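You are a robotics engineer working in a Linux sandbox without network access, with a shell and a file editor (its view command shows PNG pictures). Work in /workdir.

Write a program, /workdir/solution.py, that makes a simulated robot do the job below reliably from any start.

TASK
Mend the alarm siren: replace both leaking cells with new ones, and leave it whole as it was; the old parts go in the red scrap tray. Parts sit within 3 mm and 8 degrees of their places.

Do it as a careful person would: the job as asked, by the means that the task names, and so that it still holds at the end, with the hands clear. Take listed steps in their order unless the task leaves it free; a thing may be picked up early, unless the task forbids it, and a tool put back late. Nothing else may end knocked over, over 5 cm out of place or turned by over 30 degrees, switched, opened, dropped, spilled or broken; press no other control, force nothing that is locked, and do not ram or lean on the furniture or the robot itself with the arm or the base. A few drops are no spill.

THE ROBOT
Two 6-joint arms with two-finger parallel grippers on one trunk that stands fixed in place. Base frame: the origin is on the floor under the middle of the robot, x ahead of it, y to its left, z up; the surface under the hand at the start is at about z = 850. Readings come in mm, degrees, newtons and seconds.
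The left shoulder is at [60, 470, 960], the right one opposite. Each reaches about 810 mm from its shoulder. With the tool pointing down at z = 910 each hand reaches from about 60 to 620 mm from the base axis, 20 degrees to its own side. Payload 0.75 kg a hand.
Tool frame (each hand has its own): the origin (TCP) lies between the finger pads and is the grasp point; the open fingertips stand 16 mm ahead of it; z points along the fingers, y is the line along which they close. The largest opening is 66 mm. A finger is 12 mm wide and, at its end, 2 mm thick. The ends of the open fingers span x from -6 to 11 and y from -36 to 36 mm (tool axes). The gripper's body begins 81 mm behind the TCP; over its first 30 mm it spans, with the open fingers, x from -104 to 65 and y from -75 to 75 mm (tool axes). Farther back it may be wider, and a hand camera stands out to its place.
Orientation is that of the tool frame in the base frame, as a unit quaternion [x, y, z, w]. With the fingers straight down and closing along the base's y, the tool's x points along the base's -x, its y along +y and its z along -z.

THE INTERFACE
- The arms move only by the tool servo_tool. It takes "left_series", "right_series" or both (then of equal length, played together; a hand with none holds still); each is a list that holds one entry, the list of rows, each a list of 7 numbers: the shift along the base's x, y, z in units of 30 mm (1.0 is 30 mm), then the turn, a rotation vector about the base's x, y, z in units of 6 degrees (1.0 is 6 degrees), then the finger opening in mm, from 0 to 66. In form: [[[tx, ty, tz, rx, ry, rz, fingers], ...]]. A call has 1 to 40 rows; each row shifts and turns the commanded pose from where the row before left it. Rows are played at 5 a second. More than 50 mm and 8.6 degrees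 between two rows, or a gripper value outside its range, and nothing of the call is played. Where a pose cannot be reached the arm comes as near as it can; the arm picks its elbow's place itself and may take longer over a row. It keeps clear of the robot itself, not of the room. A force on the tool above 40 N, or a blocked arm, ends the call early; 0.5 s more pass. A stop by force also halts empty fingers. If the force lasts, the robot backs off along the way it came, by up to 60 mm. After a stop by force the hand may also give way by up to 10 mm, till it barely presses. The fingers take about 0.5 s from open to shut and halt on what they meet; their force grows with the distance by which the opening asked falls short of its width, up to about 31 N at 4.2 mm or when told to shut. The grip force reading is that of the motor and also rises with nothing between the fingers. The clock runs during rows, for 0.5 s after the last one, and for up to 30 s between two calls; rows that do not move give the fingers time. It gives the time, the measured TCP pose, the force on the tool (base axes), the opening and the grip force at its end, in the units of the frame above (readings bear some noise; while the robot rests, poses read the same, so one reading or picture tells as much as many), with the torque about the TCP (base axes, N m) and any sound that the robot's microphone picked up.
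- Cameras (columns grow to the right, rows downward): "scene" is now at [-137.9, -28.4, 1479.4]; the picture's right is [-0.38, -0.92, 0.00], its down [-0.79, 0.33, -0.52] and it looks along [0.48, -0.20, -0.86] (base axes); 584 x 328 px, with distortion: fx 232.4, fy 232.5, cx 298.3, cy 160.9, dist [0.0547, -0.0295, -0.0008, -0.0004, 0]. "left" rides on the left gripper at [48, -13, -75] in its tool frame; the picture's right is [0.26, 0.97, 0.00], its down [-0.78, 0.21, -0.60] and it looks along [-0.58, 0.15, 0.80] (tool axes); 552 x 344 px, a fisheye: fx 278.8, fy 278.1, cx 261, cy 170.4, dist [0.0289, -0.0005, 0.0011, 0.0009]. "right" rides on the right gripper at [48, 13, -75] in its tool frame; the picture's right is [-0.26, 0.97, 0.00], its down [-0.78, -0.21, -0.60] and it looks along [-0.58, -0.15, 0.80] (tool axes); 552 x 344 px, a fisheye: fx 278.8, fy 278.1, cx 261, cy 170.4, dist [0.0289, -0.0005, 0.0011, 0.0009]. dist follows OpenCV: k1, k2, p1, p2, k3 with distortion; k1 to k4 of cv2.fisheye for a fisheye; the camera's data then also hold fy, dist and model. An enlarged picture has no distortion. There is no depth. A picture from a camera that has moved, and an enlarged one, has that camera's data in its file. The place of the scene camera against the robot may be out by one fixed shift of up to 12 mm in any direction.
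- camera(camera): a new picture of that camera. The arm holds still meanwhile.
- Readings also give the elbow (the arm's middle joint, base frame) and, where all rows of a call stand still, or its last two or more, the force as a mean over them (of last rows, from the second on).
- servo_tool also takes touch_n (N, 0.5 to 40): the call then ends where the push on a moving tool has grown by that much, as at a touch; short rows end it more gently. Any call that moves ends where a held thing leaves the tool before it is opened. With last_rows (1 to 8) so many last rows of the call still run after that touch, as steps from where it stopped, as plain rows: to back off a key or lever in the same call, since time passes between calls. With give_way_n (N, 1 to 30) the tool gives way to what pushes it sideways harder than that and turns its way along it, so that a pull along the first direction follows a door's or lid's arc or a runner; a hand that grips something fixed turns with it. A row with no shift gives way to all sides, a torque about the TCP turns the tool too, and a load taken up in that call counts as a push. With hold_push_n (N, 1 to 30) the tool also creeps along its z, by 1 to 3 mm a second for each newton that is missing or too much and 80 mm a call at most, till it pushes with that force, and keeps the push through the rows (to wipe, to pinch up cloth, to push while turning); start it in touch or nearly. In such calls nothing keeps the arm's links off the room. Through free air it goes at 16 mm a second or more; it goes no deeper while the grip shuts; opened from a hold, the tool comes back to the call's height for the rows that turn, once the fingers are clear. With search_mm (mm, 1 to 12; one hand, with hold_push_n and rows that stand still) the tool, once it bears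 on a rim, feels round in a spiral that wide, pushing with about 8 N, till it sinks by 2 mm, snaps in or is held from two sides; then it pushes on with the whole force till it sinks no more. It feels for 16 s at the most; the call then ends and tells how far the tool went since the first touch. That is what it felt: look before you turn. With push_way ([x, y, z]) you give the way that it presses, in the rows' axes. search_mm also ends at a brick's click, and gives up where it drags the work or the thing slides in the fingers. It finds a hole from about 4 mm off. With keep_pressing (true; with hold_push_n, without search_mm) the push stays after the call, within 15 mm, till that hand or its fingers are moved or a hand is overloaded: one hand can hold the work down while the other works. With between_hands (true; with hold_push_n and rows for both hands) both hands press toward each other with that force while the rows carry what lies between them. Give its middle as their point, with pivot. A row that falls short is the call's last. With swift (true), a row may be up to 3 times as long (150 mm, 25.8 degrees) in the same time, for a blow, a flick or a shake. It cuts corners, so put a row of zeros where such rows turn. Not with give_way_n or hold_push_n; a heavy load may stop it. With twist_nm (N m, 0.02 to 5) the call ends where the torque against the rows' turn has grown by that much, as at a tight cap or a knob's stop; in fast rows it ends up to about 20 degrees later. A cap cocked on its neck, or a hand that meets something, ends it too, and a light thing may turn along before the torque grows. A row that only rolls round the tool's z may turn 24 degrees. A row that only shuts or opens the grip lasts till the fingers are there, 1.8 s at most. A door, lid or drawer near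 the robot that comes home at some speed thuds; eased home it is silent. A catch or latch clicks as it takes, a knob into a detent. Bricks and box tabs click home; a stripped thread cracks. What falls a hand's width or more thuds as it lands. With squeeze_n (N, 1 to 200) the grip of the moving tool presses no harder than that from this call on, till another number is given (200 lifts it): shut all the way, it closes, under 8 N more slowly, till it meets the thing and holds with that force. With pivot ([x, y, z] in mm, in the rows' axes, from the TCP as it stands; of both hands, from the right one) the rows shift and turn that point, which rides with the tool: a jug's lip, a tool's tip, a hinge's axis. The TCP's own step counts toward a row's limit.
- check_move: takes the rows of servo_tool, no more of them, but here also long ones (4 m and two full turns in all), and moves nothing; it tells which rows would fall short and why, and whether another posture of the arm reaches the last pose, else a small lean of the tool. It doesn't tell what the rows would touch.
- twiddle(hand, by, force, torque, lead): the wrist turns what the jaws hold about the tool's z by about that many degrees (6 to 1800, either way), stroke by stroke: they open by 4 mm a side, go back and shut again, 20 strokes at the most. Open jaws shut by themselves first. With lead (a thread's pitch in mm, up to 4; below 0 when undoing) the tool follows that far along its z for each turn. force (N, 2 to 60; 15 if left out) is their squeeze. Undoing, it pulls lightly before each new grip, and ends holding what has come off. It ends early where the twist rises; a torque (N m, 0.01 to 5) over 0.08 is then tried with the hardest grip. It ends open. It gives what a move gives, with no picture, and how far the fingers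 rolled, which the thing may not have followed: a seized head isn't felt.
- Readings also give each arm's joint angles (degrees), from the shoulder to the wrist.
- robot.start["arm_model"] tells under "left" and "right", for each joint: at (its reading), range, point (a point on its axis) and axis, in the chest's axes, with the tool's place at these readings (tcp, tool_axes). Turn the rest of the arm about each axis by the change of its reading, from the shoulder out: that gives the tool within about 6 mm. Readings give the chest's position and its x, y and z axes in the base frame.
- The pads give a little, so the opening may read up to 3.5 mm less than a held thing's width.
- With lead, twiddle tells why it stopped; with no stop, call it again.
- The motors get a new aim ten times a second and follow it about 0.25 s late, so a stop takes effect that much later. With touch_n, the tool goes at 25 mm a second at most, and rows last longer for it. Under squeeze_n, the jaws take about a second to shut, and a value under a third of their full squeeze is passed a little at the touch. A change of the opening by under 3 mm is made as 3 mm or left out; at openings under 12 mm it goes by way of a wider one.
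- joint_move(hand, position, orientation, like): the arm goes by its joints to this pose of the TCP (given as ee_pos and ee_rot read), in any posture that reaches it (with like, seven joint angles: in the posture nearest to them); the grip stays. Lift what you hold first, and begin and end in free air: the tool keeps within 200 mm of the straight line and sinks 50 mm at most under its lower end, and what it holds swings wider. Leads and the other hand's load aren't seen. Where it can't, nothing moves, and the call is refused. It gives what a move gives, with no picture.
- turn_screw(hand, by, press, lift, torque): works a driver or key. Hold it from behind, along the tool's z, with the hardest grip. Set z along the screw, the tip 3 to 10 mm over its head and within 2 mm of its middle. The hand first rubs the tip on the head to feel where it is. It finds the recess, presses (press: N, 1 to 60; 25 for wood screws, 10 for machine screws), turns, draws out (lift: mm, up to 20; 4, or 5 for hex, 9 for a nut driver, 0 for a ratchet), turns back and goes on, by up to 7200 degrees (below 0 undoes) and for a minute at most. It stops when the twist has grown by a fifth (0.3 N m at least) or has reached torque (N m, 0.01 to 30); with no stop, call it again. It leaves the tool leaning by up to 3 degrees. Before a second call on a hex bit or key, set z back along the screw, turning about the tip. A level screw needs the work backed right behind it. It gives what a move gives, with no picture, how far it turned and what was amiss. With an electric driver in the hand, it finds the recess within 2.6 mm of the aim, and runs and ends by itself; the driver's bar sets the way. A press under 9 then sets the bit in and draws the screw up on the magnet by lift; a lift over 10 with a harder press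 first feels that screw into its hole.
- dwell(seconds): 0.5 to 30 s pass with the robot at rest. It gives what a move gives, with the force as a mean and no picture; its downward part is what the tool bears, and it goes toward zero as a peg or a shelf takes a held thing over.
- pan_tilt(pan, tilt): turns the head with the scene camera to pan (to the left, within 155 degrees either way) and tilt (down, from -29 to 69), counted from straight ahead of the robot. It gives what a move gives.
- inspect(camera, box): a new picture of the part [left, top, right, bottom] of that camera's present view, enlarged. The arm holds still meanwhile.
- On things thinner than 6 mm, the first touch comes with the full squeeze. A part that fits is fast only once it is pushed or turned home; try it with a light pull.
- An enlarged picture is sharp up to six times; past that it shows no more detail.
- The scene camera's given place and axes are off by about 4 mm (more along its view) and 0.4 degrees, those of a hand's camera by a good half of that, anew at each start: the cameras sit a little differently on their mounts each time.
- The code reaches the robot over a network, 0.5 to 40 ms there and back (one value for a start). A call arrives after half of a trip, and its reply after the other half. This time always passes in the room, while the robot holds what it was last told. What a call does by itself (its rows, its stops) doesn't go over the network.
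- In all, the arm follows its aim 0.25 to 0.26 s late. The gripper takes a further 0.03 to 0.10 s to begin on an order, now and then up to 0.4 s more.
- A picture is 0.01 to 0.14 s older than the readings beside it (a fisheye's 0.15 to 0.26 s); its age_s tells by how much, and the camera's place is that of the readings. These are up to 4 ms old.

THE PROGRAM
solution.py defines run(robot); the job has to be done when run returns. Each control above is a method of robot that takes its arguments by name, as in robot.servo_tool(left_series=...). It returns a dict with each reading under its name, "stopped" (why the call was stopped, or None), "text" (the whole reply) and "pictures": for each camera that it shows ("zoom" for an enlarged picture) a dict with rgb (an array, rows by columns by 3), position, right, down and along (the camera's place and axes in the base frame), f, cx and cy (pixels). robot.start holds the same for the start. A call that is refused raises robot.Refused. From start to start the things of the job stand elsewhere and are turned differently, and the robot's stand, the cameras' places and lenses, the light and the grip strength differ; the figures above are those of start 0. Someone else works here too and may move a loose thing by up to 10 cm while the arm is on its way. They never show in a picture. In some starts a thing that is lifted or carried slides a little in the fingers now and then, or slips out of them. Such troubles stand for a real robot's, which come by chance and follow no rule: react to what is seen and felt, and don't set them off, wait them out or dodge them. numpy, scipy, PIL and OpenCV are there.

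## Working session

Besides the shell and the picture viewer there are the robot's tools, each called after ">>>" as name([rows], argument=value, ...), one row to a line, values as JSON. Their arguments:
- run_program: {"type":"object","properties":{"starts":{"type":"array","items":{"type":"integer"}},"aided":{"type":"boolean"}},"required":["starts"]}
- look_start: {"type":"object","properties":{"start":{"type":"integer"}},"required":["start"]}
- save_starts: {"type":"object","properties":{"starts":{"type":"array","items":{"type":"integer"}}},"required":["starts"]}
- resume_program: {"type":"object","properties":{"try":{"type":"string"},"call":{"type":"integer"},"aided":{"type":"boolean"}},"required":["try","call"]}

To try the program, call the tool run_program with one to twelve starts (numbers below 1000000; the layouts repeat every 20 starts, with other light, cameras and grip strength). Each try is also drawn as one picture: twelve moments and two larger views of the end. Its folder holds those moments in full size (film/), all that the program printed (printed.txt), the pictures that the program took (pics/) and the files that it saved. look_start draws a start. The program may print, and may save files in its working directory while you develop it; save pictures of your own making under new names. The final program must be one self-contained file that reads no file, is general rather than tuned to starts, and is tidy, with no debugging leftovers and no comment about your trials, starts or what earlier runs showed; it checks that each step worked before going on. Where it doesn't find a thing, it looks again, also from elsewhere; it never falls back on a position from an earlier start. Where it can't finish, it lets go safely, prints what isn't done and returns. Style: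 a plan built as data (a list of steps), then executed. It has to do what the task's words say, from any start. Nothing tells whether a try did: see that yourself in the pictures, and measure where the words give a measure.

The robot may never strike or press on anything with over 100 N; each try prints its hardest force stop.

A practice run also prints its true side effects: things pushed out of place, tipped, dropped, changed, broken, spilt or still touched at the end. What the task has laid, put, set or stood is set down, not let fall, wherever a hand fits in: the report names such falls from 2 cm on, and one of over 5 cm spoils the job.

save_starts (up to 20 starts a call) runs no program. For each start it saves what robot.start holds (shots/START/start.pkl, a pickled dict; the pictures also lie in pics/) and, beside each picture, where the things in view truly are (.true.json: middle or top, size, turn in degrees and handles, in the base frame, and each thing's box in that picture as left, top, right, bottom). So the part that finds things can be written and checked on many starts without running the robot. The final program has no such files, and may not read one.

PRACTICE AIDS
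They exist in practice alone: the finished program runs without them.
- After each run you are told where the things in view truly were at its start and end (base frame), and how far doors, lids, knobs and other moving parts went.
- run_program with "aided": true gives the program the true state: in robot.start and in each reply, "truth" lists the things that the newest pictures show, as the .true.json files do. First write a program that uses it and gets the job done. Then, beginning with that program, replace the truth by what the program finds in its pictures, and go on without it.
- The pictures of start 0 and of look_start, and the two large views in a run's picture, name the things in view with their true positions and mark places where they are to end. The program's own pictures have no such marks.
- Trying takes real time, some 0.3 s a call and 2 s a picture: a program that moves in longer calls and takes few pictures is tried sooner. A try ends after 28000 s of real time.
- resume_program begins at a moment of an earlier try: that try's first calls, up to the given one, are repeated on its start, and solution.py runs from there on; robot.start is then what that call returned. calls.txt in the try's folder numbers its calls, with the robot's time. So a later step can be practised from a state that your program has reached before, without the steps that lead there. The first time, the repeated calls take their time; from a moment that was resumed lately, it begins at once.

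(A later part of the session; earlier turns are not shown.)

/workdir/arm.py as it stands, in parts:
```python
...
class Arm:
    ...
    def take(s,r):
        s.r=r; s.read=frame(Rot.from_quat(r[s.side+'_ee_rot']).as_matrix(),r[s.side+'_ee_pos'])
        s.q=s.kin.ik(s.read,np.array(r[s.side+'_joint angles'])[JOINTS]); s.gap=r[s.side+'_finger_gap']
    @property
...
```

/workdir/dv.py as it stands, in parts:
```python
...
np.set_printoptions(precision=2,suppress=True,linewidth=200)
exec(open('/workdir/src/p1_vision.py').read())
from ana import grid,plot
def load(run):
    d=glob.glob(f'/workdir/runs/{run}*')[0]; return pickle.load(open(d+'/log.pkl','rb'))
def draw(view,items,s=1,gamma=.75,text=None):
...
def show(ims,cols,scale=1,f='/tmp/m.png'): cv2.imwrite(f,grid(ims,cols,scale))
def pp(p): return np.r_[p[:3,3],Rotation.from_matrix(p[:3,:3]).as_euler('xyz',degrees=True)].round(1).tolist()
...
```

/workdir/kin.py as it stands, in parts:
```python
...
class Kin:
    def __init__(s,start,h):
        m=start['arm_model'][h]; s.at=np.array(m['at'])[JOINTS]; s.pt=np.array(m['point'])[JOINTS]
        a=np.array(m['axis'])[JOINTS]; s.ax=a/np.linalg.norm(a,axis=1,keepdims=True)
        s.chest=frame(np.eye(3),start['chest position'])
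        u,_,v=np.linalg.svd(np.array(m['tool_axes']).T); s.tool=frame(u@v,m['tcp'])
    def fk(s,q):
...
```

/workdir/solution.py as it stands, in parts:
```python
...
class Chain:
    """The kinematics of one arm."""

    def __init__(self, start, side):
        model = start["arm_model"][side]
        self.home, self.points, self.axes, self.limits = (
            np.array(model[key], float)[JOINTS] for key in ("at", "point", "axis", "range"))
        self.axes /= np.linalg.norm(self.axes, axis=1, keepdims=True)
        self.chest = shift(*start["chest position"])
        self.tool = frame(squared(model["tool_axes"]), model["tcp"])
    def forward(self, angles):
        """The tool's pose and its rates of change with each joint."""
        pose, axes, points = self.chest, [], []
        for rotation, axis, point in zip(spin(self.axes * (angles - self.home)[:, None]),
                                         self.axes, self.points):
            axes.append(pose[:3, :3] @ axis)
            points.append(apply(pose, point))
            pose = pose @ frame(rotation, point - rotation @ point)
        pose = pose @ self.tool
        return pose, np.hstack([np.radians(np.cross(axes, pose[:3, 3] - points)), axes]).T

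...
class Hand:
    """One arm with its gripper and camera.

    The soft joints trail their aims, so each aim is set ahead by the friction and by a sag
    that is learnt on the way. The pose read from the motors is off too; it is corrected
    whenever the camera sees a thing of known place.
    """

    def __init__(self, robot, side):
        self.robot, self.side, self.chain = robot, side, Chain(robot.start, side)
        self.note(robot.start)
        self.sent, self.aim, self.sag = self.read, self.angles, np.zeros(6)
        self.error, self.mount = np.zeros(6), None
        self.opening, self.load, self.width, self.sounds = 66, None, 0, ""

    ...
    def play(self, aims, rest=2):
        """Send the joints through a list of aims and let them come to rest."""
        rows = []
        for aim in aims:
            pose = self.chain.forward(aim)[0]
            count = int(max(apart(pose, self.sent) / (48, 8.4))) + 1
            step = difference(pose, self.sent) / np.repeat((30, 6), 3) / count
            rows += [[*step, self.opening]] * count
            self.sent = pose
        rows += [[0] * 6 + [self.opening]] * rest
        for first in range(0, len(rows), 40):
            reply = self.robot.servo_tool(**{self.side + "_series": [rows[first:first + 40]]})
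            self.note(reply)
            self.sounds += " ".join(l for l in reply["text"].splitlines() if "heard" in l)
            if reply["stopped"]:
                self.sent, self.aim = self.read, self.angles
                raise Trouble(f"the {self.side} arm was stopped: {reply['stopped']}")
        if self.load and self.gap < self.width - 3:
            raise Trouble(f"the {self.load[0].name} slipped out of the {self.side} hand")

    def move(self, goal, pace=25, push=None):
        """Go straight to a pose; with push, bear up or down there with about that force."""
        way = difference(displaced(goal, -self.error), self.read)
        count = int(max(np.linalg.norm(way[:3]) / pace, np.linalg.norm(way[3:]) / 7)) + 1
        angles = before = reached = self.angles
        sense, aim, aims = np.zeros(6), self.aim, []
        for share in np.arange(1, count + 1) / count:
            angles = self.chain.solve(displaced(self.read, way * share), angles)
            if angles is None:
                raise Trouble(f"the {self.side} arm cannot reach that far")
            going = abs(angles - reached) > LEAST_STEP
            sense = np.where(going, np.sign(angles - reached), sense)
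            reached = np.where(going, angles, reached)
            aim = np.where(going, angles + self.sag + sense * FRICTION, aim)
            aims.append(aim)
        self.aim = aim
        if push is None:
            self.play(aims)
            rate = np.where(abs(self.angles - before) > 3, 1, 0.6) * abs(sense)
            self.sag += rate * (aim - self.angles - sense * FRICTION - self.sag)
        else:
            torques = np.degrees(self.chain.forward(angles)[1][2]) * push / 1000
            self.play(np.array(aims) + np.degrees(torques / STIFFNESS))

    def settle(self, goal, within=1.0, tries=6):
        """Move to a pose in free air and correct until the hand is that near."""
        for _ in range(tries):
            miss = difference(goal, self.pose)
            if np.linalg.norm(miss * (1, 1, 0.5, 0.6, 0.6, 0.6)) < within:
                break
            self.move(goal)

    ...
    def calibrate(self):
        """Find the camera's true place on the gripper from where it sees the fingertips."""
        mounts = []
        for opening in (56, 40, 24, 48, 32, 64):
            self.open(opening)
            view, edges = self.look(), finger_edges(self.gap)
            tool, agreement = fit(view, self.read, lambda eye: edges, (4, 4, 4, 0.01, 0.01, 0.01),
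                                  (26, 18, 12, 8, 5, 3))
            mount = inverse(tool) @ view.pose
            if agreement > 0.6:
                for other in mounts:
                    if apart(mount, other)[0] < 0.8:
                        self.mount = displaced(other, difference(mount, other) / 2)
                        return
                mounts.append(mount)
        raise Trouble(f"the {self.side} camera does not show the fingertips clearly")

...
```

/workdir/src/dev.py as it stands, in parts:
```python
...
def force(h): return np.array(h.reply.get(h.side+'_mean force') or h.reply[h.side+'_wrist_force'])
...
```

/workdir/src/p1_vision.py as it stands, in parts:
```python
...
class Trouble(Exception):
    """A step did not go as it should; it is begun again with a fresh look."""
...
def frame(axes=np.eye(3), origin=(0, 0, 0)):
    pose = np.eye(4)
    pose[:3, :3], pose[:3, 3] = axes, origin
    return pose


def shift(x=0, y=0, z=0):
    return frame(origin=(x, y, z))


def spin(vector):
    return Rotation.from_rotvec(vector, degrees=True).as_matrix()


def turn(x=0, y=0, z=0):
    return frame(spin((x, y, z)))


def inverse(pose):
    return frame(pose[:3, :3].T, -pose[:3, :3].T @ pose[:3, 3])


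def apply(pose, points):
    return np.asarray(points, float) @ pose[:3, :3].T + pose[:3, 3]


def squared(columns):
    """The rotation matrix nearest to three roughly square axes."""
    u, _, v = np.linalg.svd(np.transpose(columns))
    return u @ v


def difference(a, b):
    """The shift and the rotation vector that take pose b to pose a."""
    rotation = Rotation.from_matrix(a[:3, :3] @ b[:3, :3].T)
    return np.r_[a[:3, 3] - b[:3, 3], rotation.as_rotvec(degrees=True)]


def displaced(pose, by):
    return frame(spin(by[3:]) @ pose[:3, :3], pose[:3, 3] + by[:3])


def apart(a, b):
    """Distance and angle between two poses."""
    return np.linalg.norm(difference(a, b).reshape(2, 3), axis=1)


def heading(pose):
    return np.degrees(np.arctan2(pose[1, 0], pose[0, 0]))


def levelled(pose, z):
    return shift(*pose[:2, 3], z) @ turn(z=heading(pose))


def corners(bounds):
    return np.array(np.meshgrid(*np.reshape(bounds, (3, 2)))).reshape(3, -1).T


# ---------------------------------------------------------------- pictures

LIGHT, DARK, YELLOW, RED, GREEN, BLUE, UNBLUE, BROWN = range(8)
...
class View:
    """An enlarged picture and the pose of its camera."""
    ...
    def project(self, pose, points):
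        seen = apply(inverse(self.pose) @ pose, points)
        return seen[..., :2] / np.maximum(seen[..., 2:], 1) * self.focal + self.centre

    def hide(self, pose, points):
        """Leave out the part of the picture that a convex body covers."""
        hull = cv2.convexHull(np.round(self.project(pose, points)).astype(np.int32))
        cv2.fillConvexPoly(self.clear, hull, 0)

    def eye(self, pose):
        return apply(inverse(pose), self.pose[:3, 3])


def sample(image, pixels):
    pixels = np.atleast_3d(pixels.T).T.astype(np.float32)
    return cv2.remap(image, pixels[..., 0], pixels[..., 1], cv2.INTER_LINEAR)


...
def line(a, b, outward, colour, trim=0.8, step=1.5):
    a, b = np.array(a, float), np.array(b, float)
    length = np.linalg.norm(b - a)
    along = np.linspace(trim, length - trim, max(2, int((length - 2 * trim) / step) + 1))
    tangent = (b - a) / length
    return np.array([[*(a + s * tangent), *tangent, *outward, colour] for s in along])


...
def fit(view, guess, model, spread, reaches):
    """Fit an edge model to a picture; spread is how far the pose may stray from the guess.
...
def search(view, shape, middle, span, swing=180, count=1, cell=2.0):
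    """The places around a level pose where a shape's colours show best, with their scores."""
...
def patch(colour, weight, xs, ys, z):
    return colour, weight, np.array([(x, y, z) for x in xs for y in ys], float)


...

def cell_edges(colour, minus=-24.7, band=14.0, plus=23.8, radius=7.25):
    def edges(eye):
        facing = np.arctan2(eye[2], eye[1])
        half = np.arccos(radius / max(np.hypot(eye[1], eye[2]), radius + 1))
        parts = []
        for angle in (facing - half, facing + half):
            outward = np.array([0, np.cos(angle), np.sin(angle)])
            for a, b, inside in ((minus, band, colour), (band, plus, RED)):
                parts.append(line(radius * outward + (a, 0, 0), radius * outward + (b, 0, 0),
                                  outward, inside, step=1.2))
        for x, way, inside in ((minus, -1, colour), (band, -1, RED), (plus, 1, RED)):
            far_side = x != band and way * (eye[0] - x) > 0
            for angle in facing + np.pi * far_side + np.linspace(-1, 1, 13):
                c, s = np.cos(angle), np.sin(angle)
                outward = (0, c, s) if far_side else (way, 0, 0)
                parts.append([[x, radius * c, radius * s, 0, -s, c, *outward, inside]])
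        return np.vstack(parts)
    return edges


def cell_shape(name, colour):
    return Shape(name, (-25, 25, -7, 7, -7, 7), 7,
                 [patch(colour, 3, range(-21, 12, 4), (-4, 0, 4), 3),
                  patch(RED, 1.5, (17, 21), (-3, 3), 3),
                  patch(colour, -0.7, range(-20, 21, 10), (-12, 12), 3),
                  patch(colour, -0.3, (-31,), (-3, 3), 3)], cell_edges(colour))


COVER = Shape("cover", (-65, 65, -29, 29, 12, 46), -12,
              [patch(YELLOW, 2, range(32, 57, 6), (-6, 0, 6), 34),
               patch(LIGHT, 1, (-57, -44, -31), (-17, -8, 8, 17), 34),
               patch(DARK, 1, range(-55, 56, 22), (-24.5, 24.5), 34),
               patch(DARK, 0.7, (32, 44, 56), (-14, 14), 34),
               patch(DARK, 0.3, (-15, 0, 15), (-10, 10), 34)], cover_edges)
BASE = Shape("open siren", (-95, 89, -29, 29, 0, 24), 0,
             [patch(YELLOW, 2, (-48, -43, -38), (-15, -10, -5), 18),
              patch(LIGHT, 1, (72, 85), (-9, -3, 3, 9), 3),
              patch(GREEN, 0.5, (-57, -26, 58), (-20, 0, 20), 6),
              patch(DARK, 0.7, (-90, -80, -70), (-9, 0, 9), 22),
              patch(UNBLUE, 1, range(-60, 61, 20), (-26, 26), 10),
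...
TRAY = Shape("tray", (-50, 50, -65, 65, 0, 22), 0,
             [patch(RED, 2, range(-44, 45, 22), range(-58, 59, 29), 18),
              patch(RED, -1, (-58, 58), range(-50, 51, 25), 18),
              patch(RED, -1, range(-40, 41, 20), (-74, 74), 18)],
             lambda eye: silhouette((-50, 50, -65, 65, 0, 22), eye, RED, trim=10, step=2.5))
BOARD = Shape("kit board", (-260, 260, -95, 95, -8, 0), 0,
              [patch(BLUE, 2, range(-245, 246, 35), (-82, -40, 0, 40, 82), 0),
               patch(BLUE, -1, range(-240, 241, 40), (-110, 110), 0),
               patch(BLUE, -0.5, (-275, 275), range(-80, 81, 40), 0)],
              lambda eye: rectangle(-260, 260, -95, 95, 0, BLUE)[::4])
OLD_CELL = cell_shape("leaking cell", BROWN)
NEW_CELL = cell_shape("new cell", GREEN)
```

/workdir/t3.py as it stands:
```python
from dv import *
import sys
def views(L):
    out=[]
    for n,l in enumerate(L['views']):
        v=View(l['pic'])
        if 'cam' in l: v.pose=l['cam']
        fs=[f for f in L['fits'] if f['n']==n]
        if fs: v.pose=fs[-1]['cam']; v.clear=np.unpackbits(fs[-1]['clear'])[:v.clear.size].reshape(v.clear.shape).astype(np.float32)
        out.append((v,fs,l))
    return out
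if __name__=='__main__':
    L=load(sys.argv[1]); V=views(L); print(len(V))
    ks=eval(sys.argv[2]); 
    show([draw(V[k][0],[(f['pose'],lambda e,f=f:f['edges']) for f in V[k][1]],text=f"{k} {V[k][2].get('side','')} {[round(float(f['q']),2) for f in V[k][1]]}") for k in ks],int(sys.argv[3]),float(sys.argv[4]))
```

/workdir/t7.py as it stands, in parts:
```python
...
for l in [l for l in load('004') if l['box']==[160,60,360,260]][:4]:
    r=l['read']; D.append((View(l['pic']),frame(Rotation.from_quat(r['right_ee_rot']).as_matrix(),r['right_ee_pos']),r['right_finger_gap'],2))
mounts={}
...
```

```bash
cd /workdir && cp -r src src_v0 && python - <<'E'
import re
p=open('src/p1_vision.py').read()
p=p.replace('''def heading(pose):
    return np.degrees(np.arctan2(pose[1, 0], pose[0, 0]))
''','''def heading(pose):
    return np.degrees(np.arctan2(pose[1, 0], pose[0, 0]))


def between(a, b, share):
    """A tool pose on the way from a to b; the wrist rolls through the middle of its range."""
    roll = np.array([0, 0, 0, 0, 0, heading(b) % 360 - heading(a) % 360])
    return displaced(displaced(a, difference(displaced(b, -roll), a) * share), roll * share)
''')
p=p.replace('''def corners(bounds):
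    return np.array(np.meshgrid(*np.reshape(bounds, (3, 2)))).reshape(3, -1).T
''','''def corners(bounds, margin=0):
    ends = np.reshape(bounds, (3, 2)) + (-margin, margin)
    return np.array(np.meshgrid(*ends)).reshape(3, -1).T
''')
p=p.replace("def cell_edges(colour, minus=-24.7, band=14.0, plus=23.8, radius=7.25):","def cell_edges(colour, radius, minus=-25, band=14, plus=24):")
p=p.replace("def cell_shape(name, colour):","def cell_shape(name, colour, radius):").replace("cell_edges(colour))","cell_edges(colour, radius))")
p=p.replace('cell_shape("leaking cell", BROWN)','cell_shape("leaking cell", BROWN, 7.3)').replace('cell_shape("new cell", GREEN)','cell_shape("new cell", GREEN, 7.1)')
p=p.replace("patch(LIGHT, 1, (72, 85), (-9, -3, 3, 9), 3)","patch(UNBLUE, 1, (72, 85), (-9, -3, 3, 9), 3)")
open('src/p1_vision.py','w').write(p)
E
cat > src/p2_hand.py <<'E'


# ---------------------------------------------------------------- the hands

JOINTS = [0, 1, 3, 4, 5, 6]
FRICTION = np.array([0.3, 0.65, 0.4, 0.12, 0.08, 0.25])    # a joint trails its aim by this
LEAST_STEP = np.array([0.05, 0.06, 0.06, 0.15, 0.15, 0.3])
STIFFNESS = np.array([50, 190, 250, 35, 70, 15])           # N m per radian
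JOINT_MARGIN = np.array([5, 5, 30, 5, 5, 5])
TIP = 16                                                   # the fingertips, ahead of the TCP
HAND_BOX = [100, 0, 420, 320]


def finger_edges(opening):
    edges = []
    for side in (-1, 1):
        y = side * opening / 2
        edges += [line((-5, y, TIP), (5, y, TIP), (0, -side, 1), DARK, 0.6, 0.6),
                  line((-5, y, TIP), (-9, y + side * 1.13, TIP - 12), (-1, -side, 0), DARK, 0.6),
                  line((5, y + side * 1.73, TIP), (7.4, y + side * 7.1, TIP - 12),
                       (1, side, 1), DARK, 0.6)]
    return np.vstack(edges)


def finger_hull(opening, side):
    return [(x * (5.5 + widening * back), side * (opening / 2 + y + slope * back), TIP + 0.6 - back)
            for back in (0, 65) for x in (-1, 1)
            for y, slope, widening in ((-0.4, 0.094, 0.34), (2.3, 0.45, 0.21))]


def tool_at(tips, lean, flip=0):
    """The tool's pose in a thing's frame: fingertips at a point, closing across its length.

    The hand leans away from its camera, which then looks down from above.
    """
    return shift(*tips) @ turn(z=flip) @ turn(y=180 + lean) @ shift(z=-TIP)


class Chain:
    """The kinematics of one arm."""

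    def __init__(self, start, side):
        model = start["arm_model"][side]
        self.home, self.points, self.axes, self.limits = (
            np.array(model[key], float)[JOINTS] for key in ("at", "point", "axis", "range"))
        self.axes /= np.linalg.norm(self.axes, axis=1, keepdims=True)
        self.chest = shift(*start["chest position"])
        self.tool = frame(squared(model["tool_axes"]), model["tcp"])
        self.shoulder = apply(self.chest, self.points[1])

    def forward(self, angles):
        """The tool's pose and its rates of change with each joint."""
        pose, axes, points = self.chest, [], []
        for rotation, axis, point in zip(spin(self.axes * (angles - self.home)[:, None]),
                                         self.axes, self.points):
            axes.append(pose[:3, :3] @ axis)
            points.append(apply(pose, point))
            pose = pose @ frame(rotation, point - rotation @ point)
        pose = pose @ self.tool
        return pose, np.hstack([np.radians(np.cross(axes, pose[:3, 3] - points)), axes]).T

    def solve(self, goal, angles):
        for _ in range(20):
            pose, rates = self.forward(angles)
            miss = difference(goal, pose)
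            if abs(miss).max() < 1e-3:
                return angles
            step = np.linalg.solve(rates.T @ rates + 1e-3 * np.eye(6), rates.T @ miss)
            angles = angles + step * min(1, 20 / abs(step).max())
        return None

    def reaches(self, goal):
        roll = heading(self.tool) % 360 - heading(goal) % 360
        angles = self.solve(goal, self.home + (0, 0, 0, 0, 0, roll))
        low, high = self.limits.T
        return angles is not None and all((low + JOINT_MARGIN < angles)
                                          & (angles < high - JOINT_MARGIN))


class Hand:
    """One arm with its gripper and camera.

    The soft joints trail their aims, so each aim is set ahead by the friction and by a sag
    that is learnt on the way. The pose read from the motors is off too; it is corrected
    whenever the camera sees a thing of known place.
    """

    def __init__(self, robot, side):
        self.robot, self.side, self.chain = robot, side, Chain(robot.start, side)
        self.note(robot.start)
        self.sent, self.aim, self.sag = self.read, self.angles, np.zeros(6)
        self.error, self.mount = np.zeros(6), None
        self.opening, self.width, self.heard = 66, 0, ""
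        self.load, self.load_pose = None, None

    def note(self, reply):
        axes = Rotation.from_quat(reply[self.side + "_ee_rot"]).as_matrix()
        self.read = frame(axes, reply[self.side + "_ee_pos"])
        self.gap = reply[self.side + "_finger_gap"]
        angles = np.array(reply[self.side + "_joint angles"])[JOINTS]
        refined = self.chain.solve(self.read, angles)
        self.angles = angles if refined is None else refined

    @property
    def pose(self):
        return displaced(self.read, self.error)

    @property
    def held(self):
        return self.pose @ self.load_pose

    def reaches(self, goal):
        return self.chain.reaches(displaced(goal, -self.error))

    def play(self, aims, rest=2):
        """Send the joints through a list of aims and let them come to rest."""
        rows = []
        for aim in aims:
            pose = self.chain.forward(aim)[0]
            count = int(max(apart(pose, self.sent) / (48, 8.4))) + 1
            step = difference(pose, self.sent) / np.repeat((30, 6), 3) / count
            rows += [[*step, self.opening]] * count
            self.sent = pose
        rows += [[0] * 6 + [self.opening]] * rest
        for first in range(0, len(rows), 40):
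            reply = self.robot.servo_tool(**{self.side + "_series": [rows[first:first + 40]]})
            self.note(reply)
            self.heard += " ".join(row for row in reply["text"].splitlines() if "heard" in row)
            if reply["stopped"]:
                self.sent, self.aim = self.read, self.angles
                raise Trouble(f"the {self.side} arm was stopped: {reply['stopped']}")
        if self.load and self.gap < self.width - 3:
            raise Trouble(f"the {self.load.name} slipped out of the {self.side} hand")

    def move(self, goal, pace=25, push=None):
        """Go straight to a pose; with push, bear up or down there with about that force."""
        goal = displaced(goal, -self.error)
        count = int(max(apart(between(self.read, goal, 0.5), self.read) * 2 / (pace, 7))) + 1
        angles = reached = before = self.angles
        sense, aim, aims = np.zeros(6), self.aim, []
        for share in np.arange(1, count + 1) / count:
            angles = self.chain.solve(between(self.read, goal, share), angles)
            if angles is None:
                raise Trouble(f"the {self.side} arm cannot reach that far")
            going = abs(angles - reached) > LEAST_STEP
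            sense = np.where(going, np.sign(angles - reached), sense)
            reached = np.where(going, angles, reached)
            aim = np.where(going, angles + self.sag + sense * FRICTION, aim)
            aims.append(aim)
        self.aim = aim
        if push is None:
            self.play(aims)
            rate = np.where(abs(self.angles - before) > 3, 1, 0.5) * abs(sense)
            self.sag += rate * (aim - self.angles - sense * FRICTION - self.sag)
        else:
            torques = np.degrees(self.chain.forward(angles)[1][2]) * push / 1000
            self.play(np.array(aims) + np.degrees(torques / STIFFNESS))

    def travel(self, goal, leg=70):
        """Move through free air in legs, which keeps the hand near the straight line."""
        start = self.pose
        count = int(apart(start, goal)[0] / leg) + 1
        for share in np.arange(1, count + 1) / count:
            self.move(between(start, goal, share))

    def settle(self, goal, within=1.0):
        """Move to a pose in free air and correct until the hand is that near."""
        for _ in range(6):
            miss = difference(goal, self.pose)
            if np.linalg.norm(miss * (1, 1, 0.5, 0.6, 0.6, 0.6)) < within:
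                break
            self.move(goal)

    def rise(self, height):
        """Go straight up until the TCP is at least that high."""
        if self.pose[2, 3] < height - 3:
            self.move(shift(z=height - self.pose[2, 3]) @ self.pose, pace=12)

    def open(self, opening):
        self.opening, self.load = opening, None
        self.play([], rest=3)

    def shut(self, width, name):
        self.open(0)
        self.width = self.gap
        if abs(self.gap - width) > 3.5:
            raise Trouble(f"the {self.side} hand did not get hold of the {name}")

    def look(self):
        view = View(self.robot.inspect(camera=self.side, box=HAND_BOX)["pictures"]["zoom"])
        if self.mount is not None:
            view.pose = self.pose @ self.mount
            for side in (-1, 1):
                view.hide(self.pose, finger_hull(self.gap, side))
        return view

    def calibrate(self):
        """Find the camera's true place on the gripper from where it sees the fingertips."""
        mounts = []
        for opening in (56, 40, 24, 48, 32, 64):
            self.open(opening)
            view, edges = self.look(), finger_edges(self.gap)
            tool, agreement = fit(view, self.read, lambda eye: edges, (4, 4, 4, 0.01, 0.01, 0.01),
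                                  (26, 18, 12, 8, 5, 3))
            mount = inverse(tool) @ view.pose
            if agreement > 0.6:
                for other in mounts:
                    if apart(mount, other)[0] < 0.8:
                        self.mount = displaced(other, difference(mount, other) / 2)
                        return
                mounts.append(mount)
        raise Trouble(f"the {self.side} camera does not show the fingertips clearly")

    def anchor(self, seen, known):
        """Correct the hand's pose so that a thing just seen comes to lie where it is known."""
        self.error = difference(known @ inverse(seen) @ self.pose, self.read)
E
cat > u1.py <<'E'
from dv import *
import t3
L=load('012'); V=t3.views(L)
ims=[]
for n,(v,fs,l) in enumerate(V):
    if 'side' in l: continue
    t=time.time()
    sc,b=search(v,BOARD,shift(350,0,858)@turn(z=-90),(100,100),30,cell=5)[0]
    b2,q=fit(v,b,BOARD.edges,(10,10,10,.01,.01,3),(14,8,5,3)); print(n,v.rgb.shape,round(sc,2),pp(b),round(q,2),pp(b2))
    items=[(b2,BOARD.edges)]
    for sh,c in((COVER,2),(BASE,2),(TRAY,2),(OLD_CELL,4),(NEW_CELL,4)):
        r=search(v,sh,b2@shift(z=sh.rest),(270,130),count=c)
        print(' ',sh.name,[(round(float(s),2),pp(inverse(b2)@p)[:2],round(heading(inverse(b2)@p))) for s,p in r])
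        for s,p in r:
            if s>.5:
                p2,q=fit(v,p,sh.edges,(4,4,.01,.01,.01,4),(5,3,2)); print('     ',round(q,2),pp(inverse(b2)@p2)); items.append((p2,sh.edges))
    print(time.time()-t)
    ims.append(draw(v,items,2))
show(ims,1,.8)
E
python u1.py
```

```text
5 (327, 584, 3) 0.64 [335.0, -30.0, 858.0, 0.0, 0.0, -90.0] 0.74 [327.5, -33.9, 852.9, 0.0, -0.0, -89.8]
  cover [(0.97, [-8.0, 8.0], 0), (0.29, [18.0, 52.0], -75)]
      0.82 [-10.1, 6.2, -12.0, 0.0, -0.0, 0.2]
  open siren [(0.63, [-14.0, 2.0], 175), (0.62, [22.0, 52.0], 95)]
      0.26 [-17.3, 2.1, 0.0, 0.0, -0.0, 172.5]
      0.05 [22.2, 52.4, 0.0, 0.0, 0.0, 93.6]
  tray [(1.0, [-192.0, 14.0], -180), (0.35, [50.0, 130.0], -160)]
      0.78 [-195.5, 14.4, -0.0, 0.0, 0.0, 179.8]
  leaking cell [(0.06, [264.0, -130.0], -100), (0.01, [270.0, -92.0], 70), (-0.08, [130.0, -26.0], 0), (-0.09, [130.0, 30.0], 0)]
  new cell [(0.65, [128.0, -28.0], -5), (0.61, [128.0, 28.0], -5), (0.06, [264.0, -130.0], -100), (0.01, [134.0, 40.0], -45)]
      0.85 [126.6, -24.9, 7.0, -0.0, -0.0, -0.3]
      0.87 [126.6, 31.4, 7.0, -0.0, -0.0, -0.1]
0.3693711757659912
22 (327, 584, 3) 0.47 [320.0, -30.0, 858.0, 0.0, 0.0, -90.0] 0.66 [327.4, -34.1, 853.1, 0.0, -0.0, -89.8]
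  cover [(0.34, [32.0, 74.0], 0), (0.16, [270.0, -128.0], 0)]
  open siren [(0.67, [-10.0, -4.0], 0), (0.38, [-34.0, -54.0], -80)]
      0.82 [-9.0, -4.1, -0.0, -0.0, -0.0, -0.2]
  tray [(1.0, [-194.0, 14.0], -180), (0.35, [50.0, 130.0], 20)]
      0.78 [-195.5, 14.3, -0.0, 0.0, 0.0, 179.8]
  leaking cell [(0.89, [-0.0, -66.0], 0), (0.87, [66.0, -64.0], 0), (0.06, [268.0, -112.0], -100), (-0.01, [2.0, -78.0], 40)]
      1.0 [-1.9, -66.0, 7.0, 0.0, -0.0, -0.3]
      0.99 [64.3, -62.7, 7.0, -0.0, -0.0, -0.4]
  new cell [(0.57, [20.0, -6.0], -20), (0.35, [24.0, 4.0], 45), (0.32, [-28.0, -8.0], 65), (0.28, [20.0, 18.0], -5)]
      0.44 [17.8, -5.9, 7.0, 0.0, -0.0, -17.6]
0.3361818790435791
46 (327, 584, 3) 0.62 [325.0, -30.0, 858.0, 0.0, 0.0, -90.0] 0.69 [327.6, -34.1, 852.9, -0.0, -0.0, -89.8]
  cover [(0.15, [32.0, 72.0], 0), (0.14, [-32.0, 20.0], -110)]
  open siren [(0.7, [-6.0, -4.0], 0), (0.38, [-30.0, -52.0], -80)]
      0.89 [-4.4, -3.2, -0.0, -0.0, -0.0, 0.1]
  tray [(1.0, [-194.0, 14.0], -180), (0.16, [38.0, -44.0], -180)]
      0.78 [-195.4, 14.3, -0.0, 0.0, 0.0, 179.8]
  leaking cell [(0.92, [0.0, -66.0], 0), (0.83, [66.0, -64.0], 0), (0.07, [42.0, -2.0], 100), (0.06, [270.0, -104.0], -100)]
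      1.0 [-1.8, -65.9, 7.0, 0.0, 0.0, -0.1]
      0.98 [64.0, -62.5, 7.0, -0.0, -0.0, -0.2]
  new cell [(0.72, [18.0, -18.0], 10), (0.68, [18.0, 8.0], 15), (0.63, [24.0, -2.0], -45), (0.43, [18.0, 20.0], 5)]
      0.29 [18.8, -17.8, 7.0, 0.0, 0.0, 10.3]
      0.34 [18.8, 7.8, 7.0, -0.0, 0.0, 14.6]
      0.34 [24.2, -0.2, 7.0, -0.0, -0.0, -44.8]
0.3283395767211914
```

View /tmp/m.png

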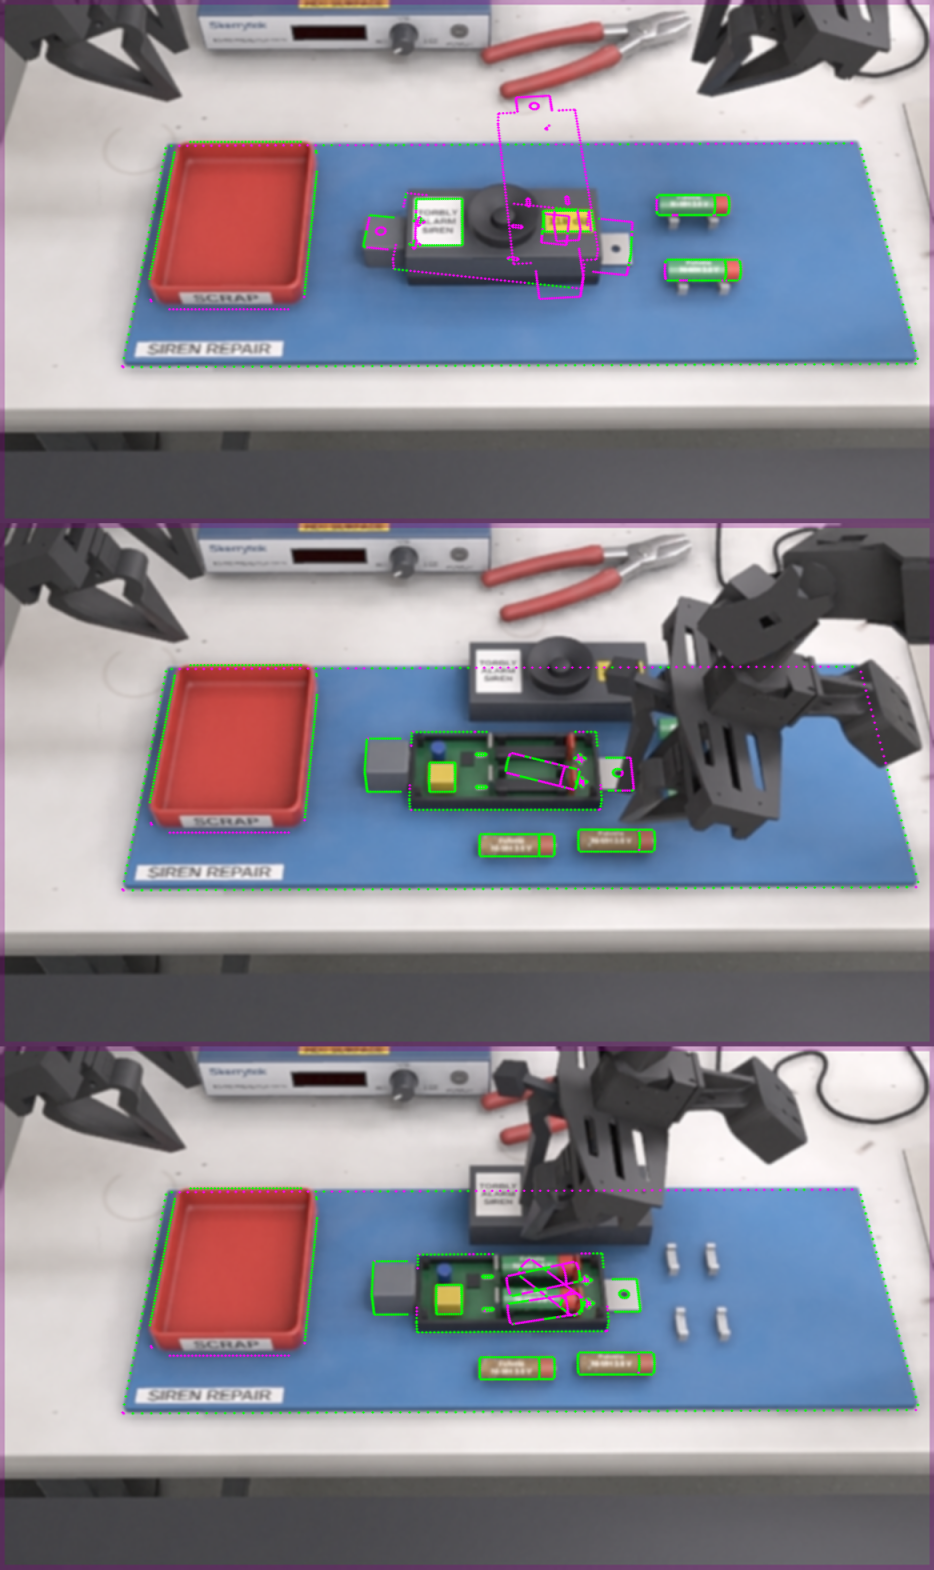

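```bash
cd /workdir && cat > u2.py <<'E'
from dv import *
import t3
L=load('012'); V=t3.views(L)
ims=[]
for n,W in ((22,(-9,-4.1)),(46,(-4.4,-3.2))):
    v=V[n][0]; B=shift(327.4,-34.1,853.1)@turn(z=-89.8)@shift(*W)
    r,g,b=np.moveaxis(np.log(v.rgb+12),-1,0); light=(r+g+b)/3; print('board',np.percentile(light[v.masks[BLUE]],70))
    for y in(-14,14):
      for dy,z in((-6,20),(-3,23),(0,24),(4,23)):
        px=v.project(B,[(x,y+dy,z) for x in range(-3,42,6)]); c=sample(np.dstack([light,r-g,g-b]),px[:,None])[:,0]
        print(n,y,dy,c[:,0],c[:,1])
    x,y=v.project(B,(0,0,10)).astype(int); c=v.rgb[y-35:y+35,x-90:x+90,::-1].astype(np.uint8)
    ims.append(cv2.resize(V[n][2]['pic']['rgb'][y-35:y+35,x-90:x+90,::-1],None,fx=5,fy=5,interpolation=cv2.INTER_CUBIC))
show(ims,1)
E
python u2.py
```

```text
board 4.7984643
22 -14 -6 [3.94 4.07 4.09 4.1  4.09 4.07 3.96 3.78] [ 0.02 -0.01 -0.01 -0.01 -0.01 -0.    0.01  0.03]
22 -14 -3 [3.25 4.29 4.35 4.35 4.34 4.29 3.98 3.44] [-0.11 -0.42 -0.42 -0.4  -0.37 -0.35 -0.33 -0.16]
22 -14 0 [3.42 4.27 4.34 4.35 4.34 4.28 4.02 3.47] [-0.09 -0.5  -0.49 -0.47 -0.46 -0.42 -0.39 -0.14]
22 -14 4 [3.97 4.16 4.21 4.24 4.24 4.19 3.96 3.91] [-0.04 -0.53 -0.52 -0.5  -0.49 -0.45 -0.38 -0.08]
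22 14 -6 [3.91 4.05 4.08 4.08 4.07 4.05 3.96 3.78] [ 0.01 -0.02 -0.02 -0.03 -0.03 -0.03 -0.02  0.05]
22 14 -3 [3.2  3.6  3.64 3.65 3.62 3.61 3.53 3.14] [-0.07 -0.49 -0.55 -0.56 -0.56 -0.54 -0.38  0.11]
22 14 0 [3.39 3.25 3.3  3.28 3.26 3.2  3.15 3.34] [ 0.01 -0.12 -0.18 -0.18 -0.18 -0.18 -0.1   0.06]
22 14 4 [4.11 4.02 4.03 4.03 4.02 4.01 4.01 4.06] [-0.05 -0.05 -0.05 -0.05 -0.06 -0.06 -0.05 -0.04]
board 4.835168
46 -14 -6 [4.46 4.51 4.53 4.49 4.55 4.52 4.39 4.49] [-0.63 -0.54 -0.51 -0.54 -0.5  -0.56  0.44  1.03]
46 -14 -3 [5.03 5.28 5.27 5.19 5.25 5.22 4.8  4.82] [-0.34 -0.16 -0.13 -0.16 -0.14 -0.19  0.37  0.87]
46 -14 0 [4.63 4.65 5.02 5.04 5.09 4.6  4.59 4.65] [-0.67 -0.61 -0.21 -0.2  -0.2  -0.62  0.46  1.03]
46 -14 4 [4.47 4.36 4.74 4.59 4.59 4.32 4.37 4.46] [-0.59 -0.63 -0.23 -0.31 -0.33 -0.65  0.39  0.93]
46 14 -6 [4.33 4.35 4.32 4.34 4.35 4.33 4.28 4.26] [-0.59 -0.51 -0.51 -0.51 -0.49 -0.53  0.46  1.04]
46 14 -3 [4.82 5.17 5.19 5.03 5.13 5.05 4.6  4.7 ] [-0.4  -0.15 -0.11 -0.18 -0.13 -0.21  0.42  0.88]
46 14 0 [4.49 4.51 4.85 4.95 4.99 4.53 4.46 4.58] [-0.67 -0.6  -0.24 -0.21 -0.19 -0.62  0.54  1.03]
46 14 4 [4.37 4.38 4.65 4.62 4.59 4.27 4.31 4.44] [-0.51 -0.51 -0.22 -0.24 -0.25 -0.64  0.43  0.92]
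```

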